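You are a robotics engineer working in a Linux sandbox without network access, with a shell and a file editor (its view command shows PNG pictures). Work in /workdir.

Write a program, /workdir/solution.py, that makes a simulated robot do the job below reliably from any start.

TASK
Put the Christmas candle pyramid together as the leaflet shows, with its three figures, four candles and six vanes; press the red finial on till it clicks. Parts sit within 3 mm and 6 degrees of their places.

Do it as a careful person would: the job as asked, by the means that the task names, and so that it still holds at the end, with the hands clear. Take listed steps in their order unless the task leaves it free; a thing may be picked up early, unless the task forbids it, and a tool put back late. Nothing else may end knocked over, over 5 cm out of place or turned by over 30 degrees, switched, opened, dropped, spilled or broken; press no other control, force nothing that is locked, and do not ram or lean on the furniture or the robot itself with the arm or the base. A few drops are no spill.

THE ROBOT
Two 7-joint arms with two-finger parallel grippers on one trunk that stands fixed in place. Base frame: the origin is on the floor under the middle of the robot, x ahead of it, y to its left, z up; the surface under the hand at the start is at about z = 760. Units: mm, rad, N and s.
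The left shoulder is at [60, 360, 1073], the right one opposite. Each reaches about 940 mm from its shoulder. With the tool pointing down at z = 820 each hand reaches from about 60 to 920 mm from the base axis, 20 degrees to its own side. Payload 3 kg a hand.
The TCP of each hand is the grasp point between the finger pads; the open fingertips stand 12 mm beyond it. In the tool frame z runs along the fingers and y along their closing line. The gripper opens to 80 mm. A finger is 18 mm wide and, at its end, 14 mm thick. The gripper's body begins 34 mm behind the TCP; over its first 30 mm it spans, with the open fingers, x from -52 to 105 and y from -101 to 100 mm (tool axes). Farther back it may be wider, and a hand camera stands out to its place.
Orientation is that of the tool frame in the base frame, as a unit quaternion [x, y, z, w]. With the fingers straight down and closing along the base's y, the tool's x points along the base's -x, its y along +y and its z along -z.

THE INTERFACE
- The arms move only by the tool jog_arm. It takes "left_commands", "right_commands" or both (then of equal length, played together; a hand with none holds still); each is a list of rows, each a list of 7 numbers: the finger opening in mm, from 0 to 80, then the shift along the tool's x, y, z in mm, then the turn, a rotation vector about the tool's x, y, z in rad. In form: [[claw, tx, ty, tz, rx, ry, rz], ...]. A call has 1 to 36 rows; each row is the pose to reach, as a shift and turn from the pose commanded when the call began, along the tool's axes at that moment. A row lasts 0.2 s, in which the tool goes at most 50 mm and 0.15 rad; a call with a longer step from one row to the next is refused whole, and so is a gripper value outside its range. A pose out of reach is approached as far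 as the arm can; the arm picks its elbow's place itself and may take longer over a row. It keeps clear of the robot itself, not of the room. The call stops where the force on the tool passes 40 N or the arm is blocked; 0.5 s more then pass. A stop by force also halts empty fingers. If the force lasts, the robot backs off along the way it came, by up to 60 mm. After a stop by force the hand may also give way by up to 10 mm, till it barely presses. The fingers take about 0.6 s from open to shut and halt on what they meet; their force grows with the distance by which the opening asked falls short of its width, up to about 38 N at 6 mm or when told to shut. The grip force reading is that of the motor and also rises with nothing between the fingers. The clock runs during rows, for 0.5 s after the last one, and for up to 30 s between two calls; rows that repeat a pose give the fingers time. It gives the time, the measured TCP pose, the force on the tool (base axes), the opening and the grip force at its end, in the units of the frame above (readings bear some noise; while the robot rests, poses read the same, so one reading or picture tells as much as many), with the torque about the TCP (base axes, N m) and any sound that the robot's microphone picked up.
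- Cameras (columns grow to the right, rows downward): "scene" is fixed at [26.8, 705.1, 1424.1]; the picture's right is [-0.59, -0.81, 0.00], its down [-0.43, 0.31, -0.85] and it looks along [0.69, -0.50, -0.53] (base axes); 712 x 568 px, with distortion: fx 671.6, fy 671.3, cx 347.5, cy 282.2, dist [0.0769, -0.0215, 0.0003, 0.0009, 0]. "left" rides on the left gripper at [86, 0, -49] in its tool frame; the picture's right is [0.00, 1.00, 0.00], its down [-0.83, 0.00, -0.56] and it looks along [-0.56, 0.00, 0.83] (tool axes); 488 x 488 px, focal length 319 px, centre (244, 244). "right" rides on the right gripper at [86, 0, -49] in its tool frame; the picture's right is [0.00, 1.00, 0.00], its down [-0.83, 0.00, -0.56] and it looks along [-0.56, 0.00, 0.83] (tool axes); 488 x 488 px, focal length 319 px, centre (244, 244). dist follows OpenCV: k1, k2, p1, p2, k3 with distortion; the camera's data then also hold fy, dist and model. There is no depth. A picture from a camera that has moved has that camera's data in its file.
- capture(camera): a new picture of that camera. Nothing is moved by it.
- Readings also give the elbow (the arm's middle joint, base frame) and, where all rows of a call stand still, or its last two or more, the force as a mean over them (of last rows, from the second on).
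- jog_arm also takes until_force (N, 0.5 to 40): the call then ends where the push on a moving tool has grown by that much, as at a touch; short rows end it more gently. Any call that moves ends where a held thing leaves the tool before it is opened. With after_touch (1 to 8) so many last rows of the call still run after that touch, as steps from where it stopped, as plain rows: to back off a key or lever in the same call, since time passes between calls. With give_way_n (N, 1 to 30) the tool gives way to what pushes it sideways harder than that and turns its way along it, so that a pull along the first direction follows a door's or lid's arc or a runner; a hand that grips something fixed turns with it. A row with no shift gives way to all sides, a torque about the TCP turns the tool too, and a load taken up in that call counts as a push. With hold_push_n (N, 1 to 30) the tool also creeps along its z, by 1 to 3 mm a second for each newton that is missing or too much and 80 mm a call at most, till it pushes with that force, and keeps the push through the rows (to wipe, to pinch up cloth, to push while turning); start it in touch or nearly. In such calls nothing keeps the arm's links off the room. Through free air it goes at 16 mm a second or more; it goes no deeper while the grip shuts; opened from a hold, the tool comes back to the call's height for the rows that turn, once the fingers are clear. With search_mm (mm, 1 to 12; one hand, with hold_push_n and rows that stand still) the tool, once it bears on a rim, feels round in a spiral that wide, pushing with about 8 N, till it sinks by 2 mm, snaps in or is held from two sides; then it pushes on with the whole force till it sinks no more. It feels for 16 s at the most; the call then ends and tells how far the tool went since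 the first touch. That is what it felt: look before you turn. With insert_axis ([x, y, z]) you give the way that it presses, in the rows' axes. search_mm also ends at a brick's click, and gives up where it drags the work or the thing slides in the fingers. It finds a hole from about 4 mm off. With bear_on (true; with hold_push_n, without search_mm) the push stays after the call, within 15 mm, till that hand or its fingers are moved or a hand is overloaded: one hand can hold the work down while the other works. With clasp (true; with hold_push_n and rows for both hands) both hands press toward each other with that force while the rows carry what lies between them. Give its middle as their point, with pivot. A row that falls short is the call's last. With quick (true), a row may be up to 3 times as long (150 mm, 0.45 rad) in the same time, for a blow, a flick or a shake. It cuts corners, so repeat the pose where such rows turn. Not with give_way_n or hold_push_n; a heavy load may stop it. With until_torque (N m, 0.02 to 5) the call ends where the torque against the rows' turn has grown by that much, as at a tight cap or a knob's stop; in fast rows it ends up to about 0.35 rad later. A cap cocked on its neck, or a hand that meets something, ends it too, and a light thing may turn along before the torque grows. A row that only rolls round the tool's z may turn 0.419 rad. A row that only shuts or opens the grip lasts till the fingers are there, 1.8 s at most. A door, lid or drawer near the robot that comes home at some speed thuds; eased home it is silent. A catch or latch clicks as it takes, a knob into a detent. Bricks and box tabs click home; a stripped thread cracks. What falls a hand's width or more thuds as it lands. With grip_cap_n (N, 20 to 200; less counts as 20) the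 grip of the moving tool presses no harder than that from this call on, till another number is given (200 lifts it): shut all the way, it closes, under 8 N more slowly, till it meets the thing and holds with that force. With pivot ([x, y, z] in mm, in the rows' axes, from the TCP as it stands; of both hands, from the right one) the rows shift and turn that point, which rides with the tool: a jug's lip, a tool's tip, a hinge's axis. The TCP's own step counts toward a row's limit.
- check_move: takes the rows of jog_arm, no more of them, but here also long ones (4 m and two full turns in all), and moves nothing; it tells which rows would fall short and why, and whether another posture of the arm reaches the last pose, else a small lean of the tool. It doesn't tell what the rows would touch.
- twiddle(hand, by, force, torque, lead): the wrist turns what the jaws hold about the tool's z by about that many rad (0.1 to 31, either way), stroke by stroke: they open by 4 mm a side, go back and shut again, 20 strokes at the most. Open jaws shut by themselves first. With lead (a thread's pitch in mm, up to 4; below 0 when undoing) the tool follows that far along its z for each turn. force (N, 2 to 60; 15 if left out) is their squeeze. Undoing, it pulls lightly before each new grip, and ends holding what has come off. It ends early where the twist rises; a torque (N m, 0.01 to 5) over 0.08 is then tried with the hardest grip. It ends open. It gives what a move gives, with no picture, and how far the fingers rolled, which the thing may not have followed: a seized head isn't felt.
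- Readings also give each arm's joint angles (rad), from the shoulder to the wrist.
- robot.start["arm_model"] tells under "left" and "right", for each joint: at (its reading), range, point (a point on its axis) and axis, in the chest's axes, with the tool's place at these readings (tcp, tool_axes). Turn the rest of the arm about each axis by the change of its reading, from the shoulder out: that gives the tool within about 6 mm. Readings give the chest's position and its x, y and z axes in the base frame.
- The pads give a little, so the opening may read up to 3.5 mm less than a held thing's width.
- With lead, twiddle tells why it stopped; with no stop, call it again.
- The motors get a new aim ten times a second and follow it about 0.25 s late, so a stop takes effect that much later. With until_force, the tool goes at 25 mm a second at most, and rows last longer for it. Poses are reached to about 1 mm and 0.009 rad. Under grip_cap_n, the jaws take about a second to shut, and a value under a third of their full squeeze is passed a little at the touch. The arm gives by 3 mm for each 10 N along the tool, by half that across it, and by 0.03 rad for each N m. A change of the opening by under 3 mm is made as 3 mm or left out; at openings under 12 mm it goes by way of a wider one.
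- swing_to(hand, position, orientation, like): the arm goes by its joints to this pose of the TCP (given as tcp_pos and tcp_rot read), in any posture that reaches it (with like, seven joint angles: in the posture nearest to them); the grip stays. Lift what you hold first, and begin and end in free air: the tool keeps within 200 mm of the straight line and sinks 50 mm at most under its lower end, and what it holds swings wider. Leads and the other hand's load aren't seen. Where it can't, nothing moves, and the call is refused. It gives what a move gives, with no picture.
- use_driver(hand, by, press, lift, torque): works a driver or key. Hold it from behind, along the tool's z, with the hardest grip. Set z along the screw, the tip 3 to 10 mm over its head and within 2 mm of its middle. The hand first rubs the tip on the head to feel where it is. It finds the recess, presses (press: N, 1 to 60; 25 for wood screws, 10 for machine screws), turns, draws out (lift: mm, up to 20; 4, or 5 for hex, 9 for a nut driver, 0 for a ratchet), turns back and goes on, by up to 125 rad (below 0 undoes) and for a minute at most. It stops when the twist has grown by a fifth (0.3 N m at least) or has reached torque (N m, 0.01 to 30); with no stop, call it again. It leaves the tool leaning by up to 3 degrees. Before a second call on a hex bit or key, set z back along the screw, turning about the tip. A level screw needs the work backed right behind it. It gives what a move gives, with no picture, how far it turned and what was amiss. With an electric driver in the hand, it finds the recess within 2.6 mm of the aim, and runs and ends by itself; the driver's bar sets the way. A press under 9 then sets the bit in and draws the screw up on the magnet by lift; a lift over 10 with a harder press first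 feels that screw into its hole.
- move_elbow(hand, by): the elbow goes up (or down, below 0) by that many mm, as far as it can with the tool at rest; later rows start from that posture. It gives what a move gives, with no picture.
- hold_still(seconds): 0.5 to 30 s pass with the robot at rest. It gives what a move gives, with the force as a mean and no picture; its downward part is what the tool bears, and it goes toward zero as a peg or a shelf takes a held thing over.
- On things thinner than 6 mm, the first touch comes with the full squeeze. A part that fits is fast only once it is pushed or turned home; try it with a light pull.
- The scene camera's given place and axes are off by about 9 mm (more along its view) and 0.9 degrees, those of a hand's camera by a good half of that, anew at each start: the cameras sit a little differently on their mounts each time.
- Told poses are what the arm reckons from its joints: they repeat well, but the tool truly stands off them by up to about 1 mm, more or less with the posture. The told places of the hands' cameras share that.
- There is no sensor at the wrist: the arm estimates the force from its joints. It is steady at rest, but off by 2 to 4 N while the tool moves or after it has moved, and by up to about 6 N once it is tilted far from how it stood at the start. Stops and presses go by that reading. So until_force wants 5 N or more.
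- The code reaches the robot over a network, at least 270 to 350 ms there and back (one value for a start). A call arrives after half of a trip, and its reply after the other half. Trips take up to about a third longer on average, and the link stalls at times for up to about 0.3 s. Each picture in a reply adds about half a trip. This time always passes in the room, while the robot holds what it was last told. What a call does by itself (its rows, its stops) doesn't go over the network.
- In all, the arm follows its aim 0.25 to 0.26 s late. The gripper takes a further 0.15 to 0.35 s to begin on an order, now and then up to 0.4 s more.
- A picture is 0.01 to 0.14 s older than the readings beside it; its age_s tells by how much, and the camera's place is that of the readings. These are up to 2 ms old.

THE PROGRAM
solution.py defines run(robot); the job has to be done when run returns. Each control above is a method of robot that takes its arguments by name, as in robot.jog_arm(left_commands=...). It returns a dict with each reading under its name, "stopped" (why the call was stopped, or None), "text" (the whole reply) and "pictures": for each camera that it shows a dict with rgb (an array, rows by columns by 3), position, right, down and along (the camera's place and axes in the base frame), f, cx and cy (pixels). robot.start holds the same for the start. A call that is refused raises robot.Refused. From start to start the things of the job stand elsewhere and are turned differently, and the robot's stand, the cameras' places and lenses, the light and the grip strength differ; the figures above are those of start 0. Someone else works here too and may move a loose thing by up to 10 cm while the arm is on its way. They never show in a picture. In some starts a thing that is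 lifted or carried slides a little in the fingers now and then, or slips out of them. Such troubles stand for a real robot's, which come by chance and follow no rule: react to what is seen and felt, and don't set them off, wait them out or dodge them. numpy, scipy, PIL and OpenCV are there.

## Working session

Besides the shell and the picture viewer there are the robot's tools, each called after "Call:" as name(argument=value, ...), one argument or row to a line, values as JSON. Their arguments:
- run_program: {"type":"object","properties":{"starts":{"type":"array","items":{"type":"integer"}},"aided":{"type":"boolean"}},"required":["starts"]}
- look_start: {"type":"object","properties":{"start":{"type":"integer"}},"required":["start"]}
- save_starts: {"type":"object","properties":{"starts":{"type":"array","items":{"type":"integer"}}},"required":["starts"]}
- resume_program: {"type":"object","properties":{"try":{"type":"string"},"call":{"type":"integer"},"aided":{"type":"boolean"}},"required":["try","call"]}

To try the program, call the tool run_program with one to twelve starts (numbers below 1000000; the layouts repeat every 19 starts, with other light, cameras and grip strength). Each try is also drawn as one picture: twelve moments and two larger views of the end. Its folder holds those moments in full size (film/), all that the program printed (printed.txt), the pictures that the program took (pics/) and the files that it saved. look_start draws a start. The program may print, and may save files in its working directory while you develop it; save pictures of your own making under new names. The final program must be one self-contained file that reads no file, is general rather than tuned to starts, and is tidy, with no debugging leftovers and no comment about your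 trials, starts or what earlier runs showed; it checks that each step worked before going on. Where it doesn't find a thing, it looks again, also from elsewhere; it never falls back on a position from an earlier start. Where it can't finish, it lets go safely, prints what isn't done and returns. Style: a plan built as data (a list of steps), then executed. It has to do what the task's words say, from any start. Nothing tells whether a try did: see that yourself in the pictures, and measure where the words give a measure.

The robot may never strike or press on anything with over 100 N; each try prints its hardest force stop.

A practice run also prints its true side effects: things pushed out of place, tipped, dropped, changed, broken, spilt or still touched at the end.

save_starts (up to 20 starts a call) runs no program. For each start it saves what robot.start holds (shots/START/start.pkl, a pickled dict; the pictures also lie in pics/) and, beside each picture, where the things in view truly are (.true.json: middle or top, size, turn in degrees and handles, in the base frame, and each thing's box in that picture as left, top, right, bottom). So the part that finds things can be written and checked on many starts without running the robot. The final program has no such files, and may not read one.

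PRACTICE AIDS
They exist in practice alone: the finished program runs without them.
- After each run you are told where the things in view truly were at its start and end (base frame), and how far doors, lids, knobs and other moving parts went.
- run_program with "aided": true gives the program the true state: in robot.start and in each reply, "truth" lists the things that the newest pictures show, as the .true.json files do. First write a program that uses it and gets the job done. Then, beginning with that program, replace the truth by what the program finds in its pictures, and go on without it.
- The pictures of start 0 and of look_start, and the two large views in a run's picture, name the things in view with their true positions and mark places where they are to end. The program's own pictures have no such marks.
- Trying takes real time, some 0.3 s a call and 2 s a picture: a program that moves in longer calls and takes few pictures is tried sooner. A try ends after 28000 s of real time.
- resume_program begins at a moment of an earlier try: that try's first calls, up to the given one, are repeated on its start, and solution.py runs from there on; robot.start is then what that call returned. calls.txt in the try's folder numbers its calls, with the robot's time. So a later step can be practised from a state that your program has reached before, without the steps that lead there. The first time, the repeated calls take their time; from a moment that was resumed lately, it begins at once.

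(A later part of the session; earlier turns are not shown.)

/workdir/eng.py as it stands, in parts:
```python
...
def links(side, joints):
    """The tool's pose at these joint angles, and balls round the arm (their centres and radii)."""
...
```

```bash
cd /workdir; cat devlib.py; cat ed.py; cat tmp/w76.py; ls runs | tr '\n' ' '; df -h /workdir | tail -1
```

```text
from solution import *
import json,glob,sys
def survey_of(run):
    bench,taken=restore(f'runs/{run}/survey.pkl')
    for p in taken: p.rgb=p.rgb.astype('f4')
    return bench,taken
def truth(s):
    d={}
    for f in glob.glob(f'shots/{s%19}/pics/*.true.json'):
        for t in json.load(open(f))['things']: d[(t['name'],tuple(t['centre']))]=t
    return list(d.values())
def wire(shape):
    E=[]
    for s in shape.solids:
        h=ConvexHull(s)
        for i,nb in enumerate(h.neighbors):
            for j in nb:
                if j>i and h.equations[i,:3]@h.equations[j,:3]<.9999:
                    a,b=[v for v in h.simplices[i] if v in h.simplices[j]]; E.append(np.r_[s[a],s[b],h.equations[i,:3],h.equations[j,:3],0])
    return Shape(E)
def sub(p,a,b):
    s=open('src/'+p).read(); assert s.count(a)==1,(p,a,s.count(a)); open('src/'+p,'w').write(s.replace(a,b))
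def between(p,a,b,new):
    s=open('src/'+p).read(); i=s.index(a); j=s.index(b,i) if b else len(s); open('src/'+p,'w').write(s[:i]+new+s[j:])
import sys; sys.path.insert(0,'.')
from devlib import *
import solution as S
for s in (76,78):
    bench,_=restore(f'runs/027_start{s}/last.pkl'); L,R=bench.arms
    print(s,'base',bench.things[0].middle,'R',R.pose[:3,3],R.pose[:3,2],R.joints,'held',pp(R.held.pose), 'grip',vec(inv(R.held.pose)@R.pose))
    print([ (np.round(t.middle).tolist(),bool(t.parent)) for t in bench.all_of(VANE)], 'leaflet',pp(bench.all_of(LEAFLET)[0].pose))
    sp=bench.space(R); load=bench.load(R)
    print('gaps arm',sp.arm_gap('right',R.joints),'hand',sp.hand_gap(R.pose,R.width,True),'load',sp.gap(apply(R.pose,load)), 'free',sp.lets_pass('right',R.joints,R.width,load,16))
    def travel(bench,arm,tool,joints,insist=True):
        print('travel',arm.side,tool[:3,3],tool[:3,2],joints); sp=bench.space(arm)
        print('  goal free',sp.lets_pass(arm.side,joints,arm.width,bench.load(arm),18), sp.arm_gap(arm.side,joints),sp.hand_gap(tool,arm.width,True),arm.held and sp.gap(apply(tool,bench.load(arm))))
        t=time.time(); print('  route',route(sp,arm.side,arm.joints,joints,arm.width,bench.load(arm),16),time.time()-t)
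        raise KeyboardInterrupt
    Bench.travel=travel
    for n in ('choose_relay','choose_detour'):
        t=time.time(); w=getattr(S,n)(bench,R.held,PUT_VANES.free_seats(bench),PUT_VANES.rise); print(n,w and (w[0],w[2] and [desc(h) for h in w[2]], w[2] and w[2][0].tool[:3,3]),time.time()-t)
    try: PUT_VANES.advance(bench)
    except KeyboardInterrupt: pass
002_start1 003_start0 004_start0 005_start0 006_start0 007_start0 008_start0 009_start11 009_start13 009_start15 009_start2 009_start5 009_start6 010_start0 011_start13 012_start23 013_start20 013_start22 013_start25 013_start27 013_start34 013_start37 014_start13 015_start23 016_start23 017_start23 018_start23 019_start23 020_start23 021_start23 022_start38 022_start40 022_start43 022_start45 022_start47 022_start48 022_start49 022_start50 022_start51 022_start52 022_start54 022_start55 023_start57 023_start58 023_start59 023_start60 023_start61 023_start62 023_start63 023_start64 023_start65 023_start66 023_start67 023_start68 024_start60 025_start60 026_start60 027_start69 027_start70 027_start71 027_start72 027_start73 027_start74 027_start75 027_start76 027_start77 027_start78 027_start79 027_start80 028_start70 029_start0 029_start1 029_start2 /dev/vda        252G  8.4G   73G  11% /
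```

```bash
cd /workdir && time python p2.py 027_start75 027_start76 027_start78 43 vane 2>&1 | cut -c1-330
```

```text
start 027_start75 by 20
vane       1s (808,-361 t2) r[w12 o28 at [ 6  0 15] lean 13 az 359] -> az269 lean 10/269 o15
vane       0s (808,-259 t2) r[w12 o28 at [ 5  0 16] lean 3 az 2] -> az209 lean 0/173 o15
vane       0s (808,-208 t2) r[w12 o28 at [ 4  0 15] lean 17 az 179] -> az29 lean 20/209 o15
vane       3s (760,-437 t89) r[w33 o49 at [ 0 -9  2] lean 1 az 48] => l[w2 o18 at [61  1 12] lean 53 az 49] -> az89 lean 82/103 o15
vane       1s (921,-347 t90) r[w2 o24 at [ 74 -10   6] lean 23 az 171] ROUGH skew 16 => l[w12 o28 at [ 4  0 15] lean 86 az 97] -> az329 lean 10/149 o9
vane       2s (808,-157 t2) r[w21 o37 at [ 0 -2 23] lean 28 az 248] ROUGH skew 0 => l[w2 o18 at [61  2 12] lean 52 az 60] -> az149 lean 75/176 o15
start 027_start76 by 120
vane       1s (812,-103 t2) l[w12 o28 at [ 3  0 15] lean 28 az 178] -> az329 lean 30/149 o15
vane       0s (809,-205 t2) r[w12 o28 at [ 6  0 15] lean 12 az 359] -> az209 lean 9/209 o15
vane       2s (811,-154 t2) r[w12 o28 at [ 1  0 15] lean 3 az 0] => l[w2 o18 at [60 -2 10] lean 82 az 98] -> az269 lean 110/229 o15
vane       2s (880,-277 t75) r[w2 o23 at [ 61 -14   6] lean 37 az 186] ROUGH skew 20 => l[w12 o28 at [-1  0 15] lean 49 az 75] -> az89 lean 30/269 o15
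vane       5s (813,-52 t2) r[w22 o38 at [ 2 -1 26] lean 5 az 289] ROUGH skew 0 SETDOWN FAIL there is no way to put a vane on the hub [776.74 -51.17 784.94] yaw -1.6 tilt 2.3
vane       1s (793,-372 t62) r[w2 o17 at [24 -9 11] lean 22 az 258] ROUGH skew 38 => l[w2 o18 at [59  3 13] lean 72 az 88] -> az29 lean 61/102 o15
start 027_start78 by 119
vane       1s (809,-211 t2) r[w12 o28 at [ 6  0 15] lean 12 az 0] -> az209 lean 10/209 o15
vane       1s (809,-160 t2) r[w12 o28 at [ 3  0 15] lean 27 az 179] -> az29 lean 30/209 o15
vane       3s (585,57 t90) l[w33 o49 at [ 2 -9  2] lean 2 az 89] => r[w2 o18 at [62  0 12] lean 40 az 290] -> az269 lean 89/269 o15
vane       5s (714,-219 t75) r[w2 o24 at [ 61 -16   6] lean 40 az 119] ROUGH skew 24 => l[w33 o49 at [0 7 2] lean 115 az 134] => r[w2 o18 at [61  2 12] lean 58 az 290] -> az149 lean 75/176 o15
vane       9s (845,-49 t74) r[w2 o27 at [ 57 -16   7] lean 33 az 224] ROUGH skew 36 => l[w33 o49 at [2 9 2] lean 112 az 136] => r[w2 o18 at [61 -1 11] lean 48 az 309] => l[w12 o28 at [ 4  0 15] lean 37 az 141] -> az329 lean 9/149 o9
vane       1s (839,-403 t149) r[w12 o28 at [  0   3 -20] lean 9 az 182] ROUGH skew 0 => l[w2 o18 at [60  2 13] lean 40 az 191] -> az89 lean 69/130 o15
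start 43 by 120
vane       1s (807,-261 t1) r[w12 o28 at [ 6  0 15] lean 11 az 358] -> az209 lean 9/209 o15
vane       1s (807,-159 t2) r[w12 o28 at [ 3  0 15] lean 27 az 179] -> az29 lean 29/209 o15
vane       1s (582,-131 t90) l[w33 o39 at [ 1 -7  2] lean 2 az 98] => r[w2 o18 at [62  0 12] lean 40 az 290] -> az269 lean 90/269 o15
vane       4s (898,-306 t81) r[w2 o26 at [ 56 -13   7] lean 29 az 200] ROUGH skew 28 => l[w33 o49 at [0 7 2] lean 111 az 106] => r[w2 o18 at [61  2 12] lean 58 az 290] -> az149 lean 75/176 o15
vane       2s (756,-340 t73) r[w27 o43 at [  2 -11  12] lean 9 az 292] ROUGH skew 0 => l[w2 o18 at [62  0 12] lean 39 az 112] -> az89 lean 90/89 o15
vane       5s (833,-66 t71) r[w19 o35 at [ 0 -5 26] lean 33 az 210] ROUGH skew 0 CRANK 60 l[w2 o18 at [62  0 12] lean 90 az 90] => l[w2 o18 at [59  3 13] lean 54 az 116] -> az29 lean 61/102 o15
real	0m50.762s
user	1m7.800s
sys	0m1.025s
```

```bash
cd /workdir && ls runs/027_start76 | head -60 | tr '\n' ' '; ls runs/027_start76/film; cat tmp/pl.py; python - <<'E'
import cv2,numpy as np,glob
ims=[]
for s in (75,76,78):
    f=sorted(glob.glob(f'runs/027_start{s}/film/*'))
    ims.append(cv2.resize(cv2.imread(f[0]),(640,510)))
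cv2.imwrite('tmp/a.png',np.hstack(ims))
E
```

```text
calls.txt ck00.pkl ck01.pkl ck02.pkl ck03.pkl ck04.pkl ck05.pkl ck06.pkl ck07.pkl ck08.pkl ck09.pkl ck10.pkl ck11.pkl ck12.pkl ck13.pkl ck14.pkl film film.png last.pkl last.png log.txt pics printed.txt solution.py step00.png step01.png step02.png step03.png step04.png step05.png step06.png step07.png step08.png step09.png step10.png step11.png step12.png step13.png survey.pkl survey.png 00_0s.png
01_41s.png
02_68s.png
03_114s.png
04_223s.png
05_281s.png
06_390s.png
07_484s.png
08_668s.png
09_920s.png
10_1024s.png
11_1185s.png
"""python tmp/pl.py RUN c0 c1 : pictures taken between calls c0..c1 -> tmp/a.png"""
import sys,json,glob,os,cv2,numpy as np
run,c0,c1=sys.argv[1],int(sys.argv[2]),int(sys.argv[3]); cols=int(sys.argv[4]) if len(sys.argv)>4 else 4
caps=[int(l.split()[0]) for l in open(f'runs/{run}/calls.txt') if l.split() and l.split()[0].isdigit() and 'capture' in l]
fs=sorted(glob.glob(f'runs/{run}/pics/*.png'),key=lambda f:int(os.path.basename(f).split('_')[0]))
fs=[f for f in fs if not os.path.basename(f).startswith('000')]
print(len(caps),len(fs))
T=[]
for c,f in zip(caps[::-1],fs[::-1]):
    if c0<=c<=c1:
        im=cv2.imread(f); cv2.putText(im,'%d %s'%(c,os.path.basename(f)),(4,18),0,.6,(0,255,255),2); T.insert(0,cv2.resize(im,(1560//cols,1560//cols)) if cols>3 else im); print(c,f,json.load(open(f[:-3]+'json'))['position'])
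T+=[T[0]*0]*(-len(T)%cols); cv2.imwrite('tmp/a.png',np.vstack([np.hstack(T[i:i+cols]) for i in range(0,len(T),cols)]))
```

View /workdir/tmp/a.png

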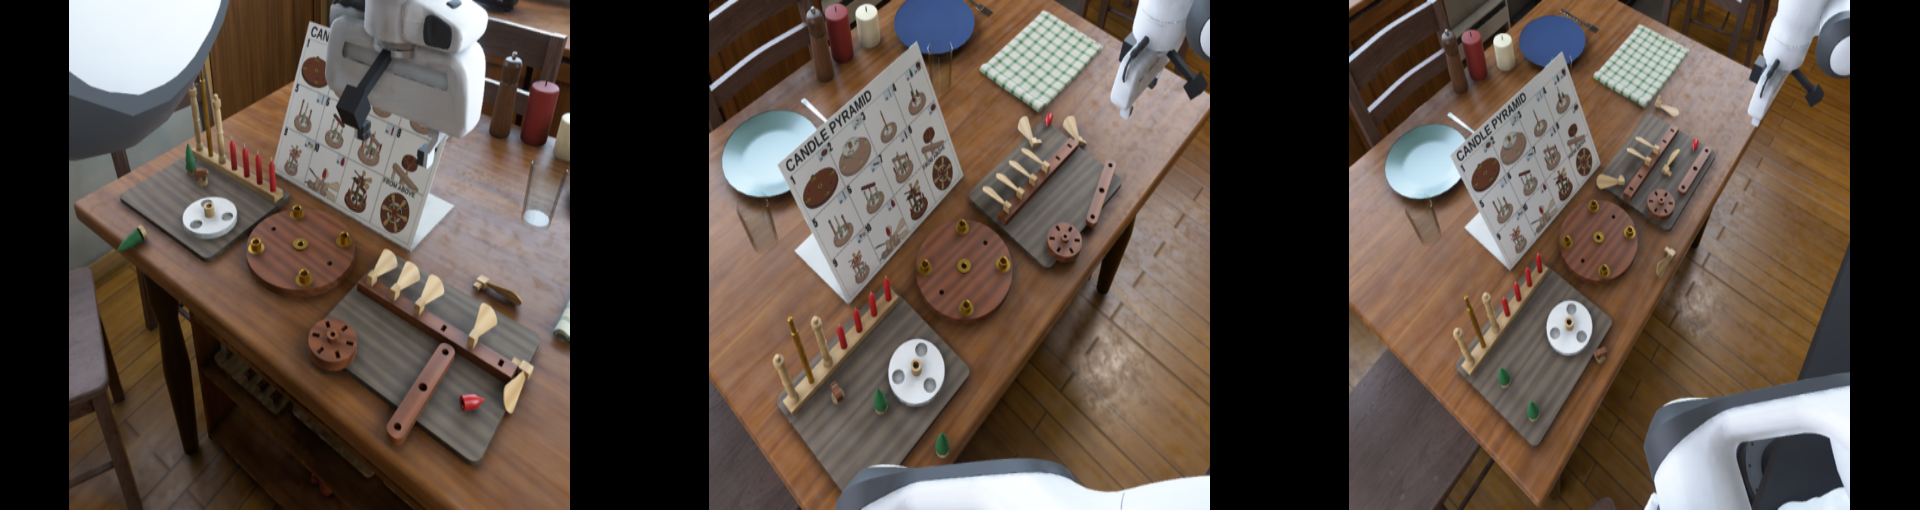

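```bash
cd /workdir && ls runs/02[37]_*/ck00.pkl | wc -l; A="027_start76 027_start77 027_start78 027_start79 027_start80 023_start62 023_start63 023_start64 023_start65 023_start66"; B="023_start67 023_start68 027_start69 027_start70 027_start71 027_start72 027_start73 027_start74 027_start75"; export OMP_NUM_THREADS=1 OPENBLAS_NUM_THREADS=1; (timeout 570 python p2.py $A -s > tmp/oa.txt 2>&1 & timeout 570 python p2.py $B -s > tmp/ob.txt 2>&1; wait); cat tmp/oa.txt tmp/ob.txt | grep -E 'start|ROUGH|FAIL|DOWN|Error' | cut -c1-250
```

```text
24
start 027_start76 by 120
bear       1s (791,491 t1) l[w12 o28 at [-3  0 26] lean 10 az 175] DOWN (599,60 t0) (600,60 t0) r[w33 o49 at [ 1 -3 26] lean 50 az 270] -> az179 lean 49/179 o16
vane      15s (880,-277 t75) r[w2 o28 at [ 61 -13   8] lean 41 az 169] ROUGH skew 33 SETDOWN FAIL there is no way to put a vane on the hub [ 844.25 -268.5   779.15] yaw -25.0 tilt 108.7
vane       2s (813,-52 t2) r[w37 o53 at [61 -4 19] lean 35 az 223] ROUGH skew 0 => l[w2 o18 at [62  0 12] lean 74 az 107] -> az89 lean 90/89 o15
vane       1s (793,-372 t62) r[w2 o23 at [ 32 -12   9] lean 24 az 226] ROUGH skew 39 => l[w2 o18 at [59  3 13] lean 99 az 107] -> az29 lean 61/102 o15
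start 027_start77 by -30
bear       1s (799,390 t1) l[w12 o28 at [-3  0 26] lean 20 az 169] DOWN (599,89 t0) (600,89 t0) r[w33 o49 at [ 1 -2 27] lean 30 az 270] -> az179 lean 30/179 o16
vane       1s (735,-517 t78) r[w2 o24 at [ 57 -13   6] lean 25 az 221] ROUGH skew 20 => l[w12 o28 at [ 5  0 16] lean 100 az 106] -> az149 lean 0/207 o15
start 027_start78 by 119
vane       2s (714,-219 t75) r[w2 o26 at [ 70 -13   7] lean 19 az 208] ROUGH skew 27 => l[w12 o28 at [ 4  0 15] lean 89 az 95] -> az329 lean 10/149 o9
vane       5s (845,-49 t74) r[w2 o26 at [ 65 -17   6] lean 45 az 235] ROUGH skew 31 => l[w33 o49 at [0 7 2] lean 102 az 130] => r[w2 o18 at [61  2 12] lean 58 az 290] -> az149 lean 75/176 o15
vane       1s (839,-403 t149) r[w13 o29 at [  0   1 -18] lean 29 az 153] ROUGH skew 0 => l[w12 o28 at [ 5  0 16] lean 81 az 119] -> az89 lean 0/192 o15
start 027_start79 by 18
vane      21s (586,-232 t89) r[w2 o20 at [ 63 -14   4] lean 51 az 103] ROUGH skew 5 SETDOWN FAIL there is no way to put a vane on the hub [ 590.29 -196.58  765.29] yaw -105.9 tilt 93.0
start 027_start80 by 20
vane       2s (703,-478 t78) r[w2 o24 at [ 66 -15   5] lean 33 az 207] ROUGH skew 21 => l[w12 o28 at [ 4  0 15] lean 91 az 92] -> az329 lean 9/149 o9
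vane       2s (702,-269 t73) r[w2 o27 at [ 66 -15   6] lean 24 az 314] ROUGH skew 27 => l[w12 o28 at [ 5  0 16] lean 26 az 142] -> az149 lean 0/48 o15
finial     1s (887,-178 t52) r[w36 o52 at [ 8  6 21] lean 46 az 237] ROUGH skew 0 => l[w19 o35 at [-4  0 23] lean 66 az 64] -> az0 lean 40/107 o16
start 023_start62 by 120
vane       5s (902,-305 t80) r[w2 o24 at [55 -9  8] lean 33 az 194] ROUGH skew 29 => l[w33 o49 at [-4  6  2] lean 74 az 167] => r[w2 o18 at [60  2 13] lean 74 az 287] -> az150 lean 69/190 o15
vane       3s (836,-66 t74) r[w20 o36 at [  1 -10  25] lean 12 az 202] ROUGH skew 0 => l[w2 o18 at [60  3 13] lean 69 az 105] -> az90 lean 64/146 o15
finial     1s (735,-207 t90) r[w37 o53 at [ 9  0 18] lean 22 az 11] ROUGH skew 0 => l[w19 o35 at [-2  0 25] lean 35 az 155] -> az0 lean 19/150 o16
start 023_start63 by 20
bear       1s (748,346 t0) l[w33 o49 at [ 1  0 27] lean 1 az 208] DOWN (599,139 t0) (600,139 t0) r[w33 o49 at [ 1 -2 27] lean 30 az 270] -> az179 lean 30/179 o16
vane       1s (719,-475 t74) r[w2 o26 at [ 73 -12   7] lean 27 az 146] ROUGH skew 26 => l[w12 o28 at [ 4  0 15] lean 62 az 66] -> az329 lean 10/149 o9
vane       1s (860,-433 t25) r[w22 o38 at [-1 -3 22] lean 15 az 121] ROUGH skew 0 => l[w2 o18 at [61 -2 11] lean 87 az 82] -> az149 lean 104/123 o15
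finial     9s (894,-295 t87) r[w28 o44 at [3 8 8] lean 20 az 197] ROUGH skew 0 DOWN (612,-87 t90) (600,-100 t90) r[w19 o35 at [-5  0 -2] lean 0 az 348] => l[w19 o35 at [-1  0 25] lean 50 az 140] -> az0 lean 9/149 o16
start 023_start64 by 120
vane       3s (726,-348 t74) r[w2 o23 at [ 60 -12   6] lean 29 az 195] ROUGH skew 16 => l[w12 o28 at [ 5  0 16] lean 110 az 93] -> az270 lean 0/228 o15
vane       3s (706,-150 t74) r[w2 o24 at [ 68 -17   5] lean 38 az 203] ROUGH skew 22 => l[w12 o28 at [ 4  0 15] lean 63 az 84] -> az330 lean 9/150 o9
vane       2s (827,-372 t75) r[w2 o31 at [60 -7 10] lean 15 az 154] ROUGH skew 37 => l[w12 o28 at [ 5  0 16] lean 71 az 57] -> az90 lean 0/160 o15
vane       1s (808,-56 t2) r[w24 o40 at [30 -1 16] lean 23 az 277] ROUGH skew 0 => l[w2 o18 at [61 -1 11] lean 72 az 111] -> az150 lean 97/136 o15
start 023_start65 by 120
vane       1s (804,-56 t2) r[w22 o38 at [-2 -6 25] lean 12 az 242] ROUGH skew 0 => l[w2 o18 at [61 -1 11] lean 74 az 99] -> az149 lean 97/136 o15
start 023_start66 by -30
vane       2s (826,-394 t75) r[w2 o32 at [ 55 -11   8] lean 11 az 160] ROUGH skew 36 => l[w12 o28 at [ 5  0 16] lean 106 az 104] -> az150 lean 0/182 o15
vane       3s (808,-207 t2) r[w38 o54 at [63 -3 18] lean 36 az 236] ROUGH skew 0 SETDOWN FAIL there is no way to put a vane on the hub [ 771.83 -207.49  784.97] yaw 0.2 tilt 2.5
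start 023_start67 by 19
vane       2s (699,-471 t75) r[w2 o23 at [ 71 -12   6] lean 30 az 183] ROUGH skew 16 => l[w12 o28 at [ 4  0 15] lean 87 az 97] -> az329 lean 10/149 o9
vane       5s (853,-260 t72) r[w2 o22 at [ 47 -15   6] lean 32 az 231] ROUGH skew 24 => l[w12 o28 at [-2  0 14] lean 78 az 109] => r[w2 o18 at [61  1 12] lean 73 az 254] -> az149 lean 82/163 o15
vane       3s (841,-437 t73) r[w2 o20 at [ 51 -11   8] lean 40 az 240] ROUGH skew 25 => l[w33 o49 at [0 7 2] lean 114 az 105] => r[w2 o18 at [60  3 13] lean 32 az 224] -> az89 lean 64/146 o15
start 023_start68 by 19
vane       2s (825,-161 t95) r[w2 o21 at [ 63 -13   5] lean 22 az 234] ROUGH skew 10 => l[w12 o28 at [ 4  0 15] lean 89 az 94] -> az329 lean 9/149 o9
vane       2s (801,-429 t4) r[w22 o38 at [ 0 -1 25] lean 4 az 224] ROUGH skew 0 => l[w2 o18 at [61 -1 11] lean 78 az 106] -> az149 lean 97/136 o15
start 027_start69 by 70
vane       3s (715,-177 t75) r[w2 o26 at [ 73 -13   8] lean 21 az 175] ROUGH skew 29 => l[w12 o28 at [ 4  0 15] lean 83 az 99] -> az329 lean 9/149 o9
vane       2s (823,-419 t79) r[w2 o32 at [74 -9 11] lean 6 az 182] ROUGH skew 41 => l[w12 o28 at [ 4  0 15] lean 35 az 143] -> az29 lean 9/209 o9
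vane       2s (760,-265 t42) r[w37 o53 at [63 -3 16] lean 39 az 163] ROUGH skew 0 => l[w2 o18 at [61  0 12] lean 76 az 108] -> az89 lean 90/89 o15
vane       1s (710,-409 t41) r[w13 o29 at [-16  -2  19] lean 36 az 53] ROUGH skew 0 => l[w2 o18 at [61 -1 11] lean 81 az 99] -> az149 lean 97/136 o15
start 027_start70 by 19
bear       1s (785,395 t1) l[w33 o49 at [ 1  1 27] lean 11 az 171] DOWN (599,138 t0) (600,138 t0) r[w33 o49 at [ 1 -2 27] lean 30 az 270] -> az179 lean 30/179 o16
vane       4s (645,-203 t74) r[w2 o23 at [ 60 -14   6] lean 32 az 258] ROUGH skew 20 => l[w12 o28 at [-1  0 15] lean 66 az 49] => r[w2 o18 at [61  1 12] lean 35 az 243] -> az149 lean 82/162 o15
vane       4s (782,-182 t75) r[w2 o24 at [ 70 -20   5] lean 11 az 152] ROUGH skew 37 => l[w12 o28 at [ 4  0 15] lean 87 az 99] -> az329 lean 10/149 o9
start 027_start71 by 120
vane       3s (692,-380 t74) r[w2 o26 at [ 39 -14   8] lean 27 az 139] ROUGH skew 32 => l[w12 o28 at [ 5  0 16] lean 29 az 86] -> az269 lean 0/235 o15
vane       2s (792,-309 t74) r[w2 o26 at [30 -4 13] lean 8 az 217] ROUGH skew 41 => l[w2 o18 at [62  0 12] lean 33 az 119] -> az89 lean 90/89 o15
vane       2s (793,-57 t2) r[w22 o38 at [ 0 -2 20] lean 33 az 229] ROUGH skew 0 => l[w2 o18 at [61 -1 11] lean 72 az 105] -> az149 lean 97/136 o15
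vane      20s (902,-257 t74) r[w26 o42 at [ 0 -9 13] lean 41 az 212] ROUGH skew 0 CRANK 60 l[w2 o18 at [61  0 12] lean 90 az 90] => l[w2 o18 at [59  3 13] lean 58 az 114] -> az29 lean 61/102 o15
start 027_start72 by 119
bear       1s (799,422 t0) l[w33 o49 at [ 1  1 27] lean 20 az 165] DOWN (599,0 t0) (600,0 t0) r[w33 o49 at [ 1 -2 27] lean 30 az 270] -> az179 lean 29/179 o16
vane       2s (714,-178 t75) r[w2 o24 at [ 66 -14   6] lean 32 az 112] ROUGH skew 20 => l[w12 o28 at [ 4  0 15] lean 76 az 103] -> az29 lean 9/209 o9
vane       1s (835,-291 t74) r[w2 o26 at [ 61 -17   6] lean 34 az 194] ROUGH skew 30 => l[w12 o28 at [ 5  0 16] lean 81 az 180] -> az89 lean 0/342 o15
vane       1s (904,-136 t123) r[w12 o28 at [  0   5 -21] lean 41 az 141] ROUGH skew 0 => l[w12 o28 at [ 5  0 16] lean 58 az 67] -> az149 lean 0/178 o15
start 027_start73 by 21
vane       5s (741,-464 t89) r[w2 o23 at [ 61 -12   6] lean 33 az 101] ROUGH skew 16 => l[w33 o49 at [0 7 2] lean 114 az 134] => r[w2 o18 at [61  1 12] lean 83 az 251] -> az149 lean 82/162 o15
vane      21s (803,-154 t3) r[w37 o53 at [67 -3 18] lean 35 az 220] ROUGH skew 0 CRANK 60 l[w2 o18 at [61 -2 11] lean 104 az 123] => l[w33 o49 at [-3  8  2] lean 59 az 86] => r[w2 o18 at [61  0 12] lean 28 az 215] => l[w12 o28 at [ 4  0 15] lean 57 a
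start 027_start74 by 119
vane       1s (726,-349 t72) r[w2 o28 at [ 55 -13   7] lean 22 az 201] ROUGH skew 31 => l[w12 o28 at [ 5  0 16] lean 93 az 108] -> az269 lean 0/272 o15
vane       1s (809,-57 t1) r[w23 o39 at [-1 -2 22] lean 9 az 177] ROUGH skew 0 => l[w2 o18 at [61 -1 11] lean 88 az 96] -> az149 lean 97/136 o15
finial     9s (898,-269 t91) r[w28 o44 at [-7  6  9] lean 33 az 185] ROUGH skew 0 DOWN (618,0 t90) (600,0 t90) r[w19 o29 at [-5  0  7] lean 10 az 360] => l[w19 o35 at [ 2  0 25] lean 53 az 95] -> az0 lean 20/209 o16
start 027_start75 by 20
vane       1s (921,-347 t90) r[w2 o20 at [ 77 -14   5] lean 22 az 186] ROUGH skew 7 => l[w12 o28 at [ 4  0 15] lean 88 az 93] -> az329 lean 10/149 o9
vane       1s (808,-157 t2) r[w30 o46 at [42 -3 17] lean 26 az 257] ROUGH skew 0 => l[w2 o18 at [60 -2 10] lean 71 az 102] -> az149 lean 110/109 o15
```

```bash
cd /workdir && grep -n -E '^ *62[0-9] |^ *63[0-2] ' runs/027_start70/calls.txt | cut -c1-400; grep -E '^ *62[0-9] |^ *63[0-2] ' runs/027_start70/log.txt | cut -c1-250; ls tmp/r70*; cat tmp/r70b.py 2>/dev/null | head -40
```

```text
620:620 1215.5 s swing_to
621:621 1215.9 s capture
622:622 1218.2 s jog_arm
623:623 1218.5 s capture
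624:624 1220.7 s jog_arm
625:625 1222.2 s jog_arm
626:626 1224.4 s jog_arm
627:627 1224.8 s capture
628:628 1232.7 s swing_to
629:629 1234.1 s swing_to
630:630 1235.6 s swing_to
631:631 1238.6 s swing_to
632:632 1241.0 s swing_to
 620  1216s     r swing_to   tcp [ 648.3 -232.4  842. ] F [ 1.1 -2.6  0.7] w 28.4 
 621  1216s   track vane  0.84 n2 [ 615.77 -227.57  776.11] yaw 30.9 tilt 75.3
 622  1218s     r jog_arm 6  tcp [ 659.4 -209.2  811.3] F [ 1.1 -2.9  1. ] w 28.4 
 623  1218s   track vane  0.83 n2 [ 615.5  -227.45  775.84] yaw 31.2 tilt 75.1
 624  1221s     r jog_arm 5 {'until_force': 10} tcp [ 664.7 -194.8  793.6] F [ 0.2 -2.7  1.6] w 28.4 
 625  1222s     r jog_arm 1  tcp [ 666.1 -194.8  798.8] F [ 0.5 -1.1 11.6] w 1.1 
 626  1224s     r jog_arm 7  tcp [ 664.5 -193.1  834. ] F [ 1.6 -3.5  0.4] w 1.1 
 627  1224s   track vane  0.67 n13 in hand [-1.29  0.56 -1.73  0.49 10.19 -0.77]
 627  1224s choose vane cost 6.9 [ 626.02 -232.72  802.22] yaw 37.6 tilt 97.9 inhand => l[w12 o28 at [ 4  0 15] lean 85 az 52] -> l[w12 o22 at [ 4  0 15] lean 10 az 141]
 628  1233s     r swing_to   tcp [520.4  61.3 879.8] F [-0.9 -3.2 -1.1] w 1.1 
 629  1234s     r swing_to   tcp [589.5  61.3 879.6] F [-1.9 -3.   0. ] w 1.1 
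 630  1236s     l swing_to   tcp [747.9 178.3 968.8] F [-2.1  4.4  6. ] w 16.2 STOP stopped (left hand): the force on the tool passed its limit at 45 N (the readings are from after the stop); the commanded pose is now the measured one
 630  1236s PRINT put a vane on the hub: the left arm did not arrive: stopped (left hand): the force on the tool passed its limit at 45 N (the readings are from after the stop); the commanded pose is now the measured one
 630  1236s choose vane cost 7.1 [543.78 100.61 899.54] yaw -46.2 tilt 89.9 inhand => l[w12 o28 at [ 4  0 15] lean 45 az 47] -> l[w12 o22 at [ 4  0 15] lean 10 az 141]
 631  1239s     r swing_to   tcp [ 445.1  -23.1 1045.3] F [ 0.5 -1.7  0.5] w 1.1 
 632  1241s     r swing_to   tcp [639.9 -59.1 991. ] F [-1.2 -2.1  1.8] w 1.1 
tmp/r70.pkl
tmp/r70.py
tmp/r70b.py
tmp/r70c.py
import sys; sys.path.insert(0,'.')
from devlib import *
import solution as S
bench,T,q,gate=restore('tmp/r70.pkl'); L,R=bench.arms
def swing(arm,joints,pose):
    o=bench.other(arm)
    print(arm.side,'from',arm.joints,arm.pose[:3,3],'\n   to',joints,pose[:3,3],pose[:3,2])
    sp=Space(arm_bodies(o.side,o.joints,o.pose,o.width)); room=Space(bench.bodies())
    for f in np.linspace(0,1,11):
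        q=arm.joints+f*(joints-arm.joints); T,c,r=links(arm.side,q)
        print('   %.2f'%f,T[:3,3].round(),T[:3,2].round(2),'other arm %.0f hand %.0f'%(sp.gap(c,r,200),sp.hand_gap(T,arm.width,True,200)),'room arm %.0f hand %.0f'%(room.gap(c,r,200),room.hand_gap(T,arm.width,True,200)),'wrist',c[8].round())
    arm.joints=joints; arm.chain=[Guess(pose),arm.bias]
Arm.swing=swing
bench.travel(R,T,q); bench.travel(L,*gate)
```

```bash
cd /workdir && cat tmp/r70.py | head -30; cat > tmp/x70.py <<'E'

def run(robot):
    np.set_printoptions(precision=2, suppress=True, linewidth=170)
    q0=np.array(robot.start['right_joint angles']); q1=np.array([.29,.46,.46,2.26,.17,-.03,-1.61])
    print(q0, robot.start['right_tcp_pos'], links('right',q1)[0][:3,3])
    N=12
    for k in range(1,N+1):
        q=q0+(q1-q0)*k/N; T=links('right',q)[0]
        r=robot.swing_to(hand='right',position=T[:3,3].tolist(),like=q.tolist(),orientation=Rotation.from_matrix(T[:3,:3]).as_quat().tolist())
        c=robot.capture(camera='scene')
        print(k,q,np.array(r['right_joint angles'])-q,r['right_tcp_pos'],r['right_force'],r['stopped'],[(t['name'],t['centre']) for t in c['truth'] if 'base' in t['name'] or 'hub' in t['name']])
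E
cat eng.py tmp/x70.py > solution.py
```

```text
import sys; sys.path.insert(0,'.')
from devlib import *
import solution as S
bench,_,_=restore('runs/027_start70/ck14.pkl')
def tool_of(n):
    d=json.load(open(f'runs/027_start70/pics/{n}.json')); return pose_of(Rotation.from_matrix(np.c_[d['right'],d['down'],d['along']]).as_matrix(),d['position'])@inv(CAMERA)
TL=tool_of('671_left'); TR=tool_of('681_right')
L,R=bench.arms
def setarm(a,T,q=None,w=None):
    a.chain=[Guess(T),a.bias]; a.told=T; a.joints=postures(a.side,T)[0][0] if q is None else q
    if w: a.width=a.opening=w
setarm(L,TL,w=18.4); setarm(R,TR,w=1.1)
hub=bench.all_of(HUB)[0]; V=bench.all_of(VANE)
seats=[hub.pose@s for s in SLOTS]; print([round(yaw_of(s)) for s in seats])
use=[s for s in seats if min(abs((yaw_of(s)-a+180)%360-180) for a in (83,23,-97,-157))<10]
for v,s in zip(V,use): v.put(hub,s)
v=V[4]; V[5].put(None,shift(0,0,-300)@V[5].pose)
# vane pose from log: pos, yaw, tilt -> search roll so that the blade is between the pads
best=[]
for a in range(0,360,1):
  for b in range(0,360,2):
    P=pose_of(Rotation.from_euler('ZYZ',[a,97.9,b],degrees=True).as_matrix(),[626.02,-232.72,802.22])
    g=inv(P@BLADE)@R.pose
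    best.append((abs(g[2,3])+abs(g[0,3]-60)/3+30*(1-abs(g[2,1]))+abs((yaw_of(P)-37.6+180)%360-180)/5,a,b,P))
best.sort(key=lambda x:x[0]); seen=[]
for b in best[:60]:
    if any(angle_between(b[3],p)<15 for p in seen): continue
    P=b[3]; seen.append(P); print(b[:3], np.round((inv(P)@R.pose)[:3,3]))
    R.held=v; v.put(R,P,R.pose,IN_HAND)
    way=PUT_VANES.choose(bench,[v])
```

Call:
resume_program(
  try="027_start70",
  call=627,
  aided=true,
)

```text
start 70: the program ran to its end; ended at 1249 s after 24 calls; force stops 0; side effects: pyr vane0 is still touched; picture: runs/030_start70/film.png
truly, at the start (base frame, mm): pyramid base middle [770.0, 20.0, 776.0], turned -90.0 degrees; pyramid turntable middle [700.0, 250.0, 785.0], turned -90.0 degrees; pyramid spindle middle [848.0, 413.0, 874.0], turned -90.0 degrees; little bear middle [785.0, 395.0, 786.0], turned 81.0 degrees; little spruce middle [592.0, 272.0, 793.0], turned -82.0 degrees; little spruce middle [672.0, 420.0, 803.0], turned -165.0 degrees; turned pillar middle [848.0, 457.0, 849.0], turned -90.0 degrees; turned pillar middle [848.0, 369.0, 849.0], turned -90.0 degrees; cross beam middle [643.0, -440.0, 776.0], turned -138.0 degrees; pyramid candle middle [848.0, 325.0, 807.0], turned -90.0 degrees; pyramid candle middle [848.0, 281.0, 807.0], turned -90.0 degrees; pyramid candle middle [848.0, 237.0, 807.0], turned -90.0 degrees; pyramid candle middle [848.0, 193.0, 807.0], turned -90.0 degrees; rotor hub middle [594.0, -21.0, 773.0], turned -6.0 degrees; rotor vane middle [644.0, -201.0, 780.0], turned 31.0 degrees; rotor vane middle [783.0, -182.0, 780.0], turned -113.0 degrees
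truly, at the end (base frame, mm): pyramid base middle [770.0, 20.0, 776.0], turned -90.0 degrees; pyramid turntable middle [770.0, 20.0, 797.0], turned -93.0 degrees; pyramid spindle middle [770.0, 20.0, 870.0], turned -125.0 degrees; little bear middle [730.0, 20.0, 802.0], turned -92.0 degrees; little spruce middle [792.0, 53.0, 819.0], turned 19.0 degrees; little spruce middle [789.0, -15.0, 819.0], turned 83.0 degrees; turned pillar middle [770.0, 98.0, 843.0], turned -136.0 degrees; turned pillar middle [770.0, -58.0, 843.0], turned -143.0 degrees; cross beam middle [770.0, 20.0, 914.0], turned -90.0 degrees; pyramid candle middle [836.0, -46.0, 817.0], turned -148.0 degrees; pyramid candle middle [704.0, -46.0, 817.0], turned -72.0 degrees; pyramid candle middle [704.0, 86.0, 817.0], turned -106.0 degrees; pyramid candle middle [836.0, 86.0, 817.0], turned -128.0 degrees; rotor hub middle [770.0, 20.0, 951.0], turned -97.0 degrees; rotor vane middle [500.0, 80.0, 888.0], turned -40.0 degrees; rotor vane middle [784.0, -183.0, 780.0], turned -113.0 degrees
.02  0.01  0.02  0.   -0.02 -0.01  0.02] [655.0, -174.1, 832.7] [0.5, -2.1, 1.0] None [('pyramid base', [770.0, 20.0, 776.0]), ('rotor hub', [770.0, 20.0, 951.0])]
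2 [-0.2   0.59  0.52  2.08  0.99  0.33  1.01] [ 0.01 -0.   -0.01 -0.   -0.    0.    0.  ] [646.1, -155.5, 833.2] [0.8, -3.1, 0.6] None [('pyramid base', [770.0, 20.0, 776.0]), ('rotor hub', [770.0, 20.0, 951.0])]
3 [-0.15  0.58  0.51  2.1   0.91  0.29  0.75] [ 0.01 -0.   -0.01 -0.   -0.    0.    0.01] [637.5, -136.7, 834.0] [1.0, -2.9, -0.1] None [('pyramid base', [770.0, 20.0, 776.0]), ('rotor hub', [770.0, 20.0, 951.0])]
4 [-0.1   0.56  0.51  2.12  0.83  0.25  0.49] [ 0.   -0.   -0.01 -0.   -0.    0.01  0.  ] [628.8, -117.7, 836.7] [1.2, -2.4, 1.0] None [('pyramid base', [770.0, 20.0, 776.0]), ('rotor hub', [770.0, 20.0, 951.0])]
5 [-0.05  0.55  0.5   2.14  0.75  0.22  0.23] [-0.    0.    0.    0.   -0.01  0.    0.01] [619.2, -97.4, 840.2] [1.2, -1.8, 0.7] None [('pyramid base', [770.0, 20.0, 776.0]), ('rotor hub', [770.0, 20.0, 951.0])]
6 [-0.    0.54  0.5   2.15  0.66  0.18 -0.04] [-0.    0.    0.    0.   -0.02  0.    0.02] [609.1, -76.0, 843.8] [1.5, -2.1, 0.9] None [('pyramid base', [770.0, 20.0, 776.0]), ('rotor hub', [770.0, 20.0, 951.0])]
7 [ 0.05  0.53  0.49  2.17  0.58  0.15 -0.3 ] [-0.02  0.    0.01  0.   -0.01 -0.   -0.  ] [598.5, -54.8, 849.2] [1.1, -2.4, 1.7] None [('pyramid base', [770.0, 20.0, 776.0]), ('rotor hub', [770.0, 20.0, 951.0])]
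8 [ 0.1   0.51  0.48  2.19  0.5   0.11 -0.56] [-0.01  0.    0.01  0.   -0.01 -0.    0.01] [586.5, -32.4, 855.0] [0.8, -2.1, -0.5] None [('pyramid base', [770.0, 20.0, 776.0]), ('rotor hub', [770.0, 20.0, 951.0])]
9 [ 0.14  0.5   0.48  2.21  0.42  0.08 -0.82] [-0.01  0.    0.01  0.   -0.02 -0.    0.02] [572.5, -8.9, 861.1] [1.5, -0.8, 0.7] None [('pyramid base', [770.0, 20.0, 776.0]), ('rotor hub', [770.0, 20.0, 951.0])]
10 [ 0.19  0.49  0.47  2.22  0.33  0.04 -1.09] [-0.03  0.01  0.02  0.   -0.04 -0.    0.02] [556.7, 15.3, 867.1] [0.5, -1.8, 0.6] None [('pyramid base', [770.0, 20.0, 776.0]), ('rotor hub', [770.0, 20.0, 951.0])]
11 [ 0.24  0.47  0.47  2.24  0.25  0.01 -1.35] [ 0.01 -0.   -0.01 -0.    0.02  0.   -0.02] [539.4, 38.3, 873.9] [1.7, -2.6, 0.4] None [('pyramid base', [770.0, 20.0, 776.0]), ('rotor hub', [770.0, 20.0, 951.0])]
12 [ 0.29  0.46  0.46  2.26  0.17 -0.03 -1.61] [-0.02  0.    0.01  0.   -0.07  0.01  0.06] [519.5, 62.3, 881.6] [1.1, -2.3, 0.3] None [('pyramid base', [770.0, 20.0, 776.0]), ('rotor hub', [770.0, 20.0, 951.0])]
```

```bash
cd /workdir && head -3 runs/030_start70/printed.txt | cut -c1-250; ls runs/030_start70/film; cat > tmp/x70.py <<'E'

def run(robot):
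    np.set_printoptions(precision=2, suppress=True, linewidth=170)
    q0=np.array(robot.start['right_joint angles']); q1=np.array([.29,.46,.46,2.26,.17,-.03,-1.61])
    t0=robot.hold_still(seconds=0.5)['time']
    T=links('right',q1)[0]
    r=robot.swing_to(hand='right',position=T[:3,3].tolist(),like=q1.tolist(),orientation=Rotation.from_matrix(T[:3,:3]).as_quat().tolist())
    c=robot.capture(camera='scene')
    print(r['time']-t0,np.array(r['right_joint angles']),r['right_tcp_pos'],r['right_force'],r['stopped'],[(t['name'],t['centre']) for t in c['truth'] if 'base' in t['name'] or 'hub' in t['name']])
    print(r['text'][:600])
E
cat eng.py tmp/x70.py > solution.py
```

```text
[-0.29  0.62  0.53  2.05  1.16  0.4   1.54] [664.4, -192.9, 834.1] [519.29  62.36 881.27]
1 [-0.24  0.6   0.53  2.06  1.07  0.36  1.28] [-0.02  0.01  0.02  0.   -0.02 -0.01  0.02] [655.0, -174.1, 832.7] [0.5, -2.1, 1.0] None [('pyramid base', [770.0, 20.0, 776.0]), ('rotor hub', [770.0, 20.0, 951.0])]
2 [-0.2   0.59  0.52  2.08  0.99  0.33  1.01] [ 0.01 -0.   -0.01 -0.   -0.    0.    0.  ] [646.1, -155.5, 833.2] [0.8, -3.1, 0.6] None [('pyramid base', [770.0, 20.0, 776.0]), ('rotor hub', [770.0, 20.0, 951.0])]
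00_0s.png
01_60s.png
02_114s.png
03_226s.png
04_359s.png
05_554s.png
06_767s.png
07_1006s.png
08_1227s.png
09_1235s.png
10_1242s.png
11_1249s.png
```

Call:
resume_program(
  try="027_start70",
  call=627,
  aided=true,
)

```text
start 70: the program ran to its end; ended at 1234 s after 3 calls; force stops 0; side effects: pyr vane0 is still touched; pyr hub is still touched; pyr vane4 is still touched; picture: runs/031_start70/film.png
truly, at the start (base frame, mm): pyramid base middle [770.0, 20.0, 776.0], turned -90.0 degrees; pyramid turntable middle [700.0, 250.0, 785.0], turned -90.0 degrees; pyramid spindle middle [848.0, 413.0, 874.0], turned -90.0 degrees; little bear middle [785.0, 395.0, 786.0], turned 81.0 degrees; little spruce middle [592.0, 272.0, 793.0], turned -82.0 degrees; little spruce middle [672.0, 420.0, 803.0], turned -165.0 degrees; turned pillar middle [848.0, 457.0, 849.0], turned -90.0 degrees; turned pillar middle [848.0, 369.0, 849.0], turned -90.0 degrees; cross beam middle [643.0, -440.0, 776.0], turned -138.0 degrees; pyramid candle middle [848.0, 325.0, 807.0], turned -90.0 degrees; pyramid candle middle [848.0, 281.0, 807.0], turned -90.0 degrees; pyramid candle middle [848.0, 237.0, 807.0], turned -90.0 degrees; pyramid candle middle [848.0, 193.0, 807.0], turned -90.0 degrees; rotor hub middle [594.0, -21.0, 773.0], turned -6.0 degrees; rotor vane middle [644.0, -201.0, 780.0], turned 31.0 degrees; rotor vane middle [783.0, -182.0, 780.0], turned -113.0 degrees
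truly, at the end (base frame, mm): pyramid base middle [617.0, 74.0, 776.0], turned 178.0 degrees; pyramid turntable middle [619.0, 76.0, 798.0], turned 175.0 degrees; pyramid spindle middle [625.0, 82.0, 870.0], turned 144.0 degrees; little bear middle [622.0, 117.0, 801.0], turned 176.0 degrees; little spruce middle [654.0, 55.0, 819.0], turned -74.0 degrees; little spruce middle [584.0, 60.0, 823.0], turned -10.0 degrees; turned pillar middle [701.0, 74.0, 844.0], turned 137.0 degrees; turned pillar middle [531.0, 90.0, 846.0], turned 120.0 degrees; cross beam middle [628.0, 85.0, 908.0], turned 175.0 degrees; pyramid candle middle [548.0, 11.0, 817.0], turned 121.0 degrees; pyramid candle middle [554.0, 143.0, 817.0], turned -172.0 degrees; pyramid candle middle [686.0, 137.0, 817.0], turned 166.0 degrees; pyramid candle middle [680.0, 6.0, 817.0], turned 143.0 degrees; rotor hub middle [633.0, 89.0, 955.0], turned 105.0 degrees; rotor vane middle [499.0, 80.0, 887.0], turned -40.0 degrees; rotor vane middle [784.0, -183.0, 780.0], turned -113.0 degrees
7.100000000000136 [ 0.27  0.46  0.46  2.27  0.08 -0.04 -1.53] [518.9, 62.7, 881.6] [-0.8, -3.3, 1.0] None [('pyramid base', [617.0, 74.0, 776.0]), ('rotor hub', [633.0, 89.0, 955.0])]
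time: 1233.4
left_tcp_pos: [773.5, 175.9, 976.9]
left_tcp_rot: [-0.22, 0.718, -0.647, -0.132]
left_force: [-5.2, 2.5, -0.9]
left_moment: [0.22, -0.1, 0.75]
left_grip_width: 18.4
left_grasp_force: 0.1
left_joint angles: [-0.429, 0.86, 0.581, 1.511, 1.173, 1.161, -0.14]
left_elbow: [337.9, 437.0, 1227.2]
right_tcp_pos: [518.9, 62.7, 881.6]
right_tcp_rot: [0.835, -0.483, 0.001, -0.263]
right_force: [-0.8, -3.3, 1.0]
right_moment: [0.26, 0.09, 0.1]
right_grip_width: 1.1
right_grasp_force: 43.6
right_joint angles: [0.272, 0.463, 0.464, 2.265, 0.08, -0.04, -1.532]
right_elbow: [250.0, -268.9, 1323.0
```

```bash
cd /workdir && cat > tmp/x70.py <<'E'

def run(robot):
    np.set_printoptions(precision=2, suppress=True, linewidth=170)
    q0=np.array(robot.start['right_joint angles']); q1=np.array([.29,.46,.46,2.26,.17,-.03,-1.61]); now=[q0]
    def sw(q,name='',side='right'):
        t0=robot.hold_still(seconds=0.5)['time']; T=links(side,q)[0]
        try: r=robot.swing_to(hand=side,position=T[:3,3].tolist(),like=q.tolist(),orientation=Rotation.from_matrix(T[:3,:3]).as_quat().tolist())
        except robot.Refused as e: return print(name,'refused',str(e)[:200])
        g=np.array(r[side+'_joint angles']); d=np.abs(g-now[0]).max()
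        if name: print(name,'t %.1f expected %.1f'%(r['time']-t0,1.15+1.32*d),'err %.2f'%np.abs(g-q).max(),r['stopped'] or '')
        if side=='right': now[0]=g
    up=np.array([0,-0.5,0,0,0,0,0.]); away=np.array([-0.9,0,0,0,0,0,0.])
    sw(q0+up*.3); sw(q0+up*.6+away*.5); sw(q0+up+away)
    a,b=q0+up+away,q1+up+away
    sw(b,'away there'); sw(a,'away back')
    sw((a+b)/2,'half1'); sw(b,'half2')
    e=np.eye(7)
    for d6 in (0.15,0.3,0.5):
        sw(a+d6*e[5]); sw(b+d6*e[5],'q6+%.2f'%d6)
    for q6 in (-0.2,0,0.2,0.4):
      for q5 in (0,0.7,1.4):
        c=a.copy(); c[4]=q5; c[5]=q6; d=c.copy(); d[6]=-1.6
        sw(c); sw(d,'roll q5 %.1f q6 %.1f'%(q5,q6))
    sw(a); robot.jog_arm(right_commands=[[30,0,0,0,0,0,0]]*3); sw(b,'empty there'); sw(a,'empty back')
E
cat eng.py tmp/x70.py > solution.py
```

```text
(no output)
```

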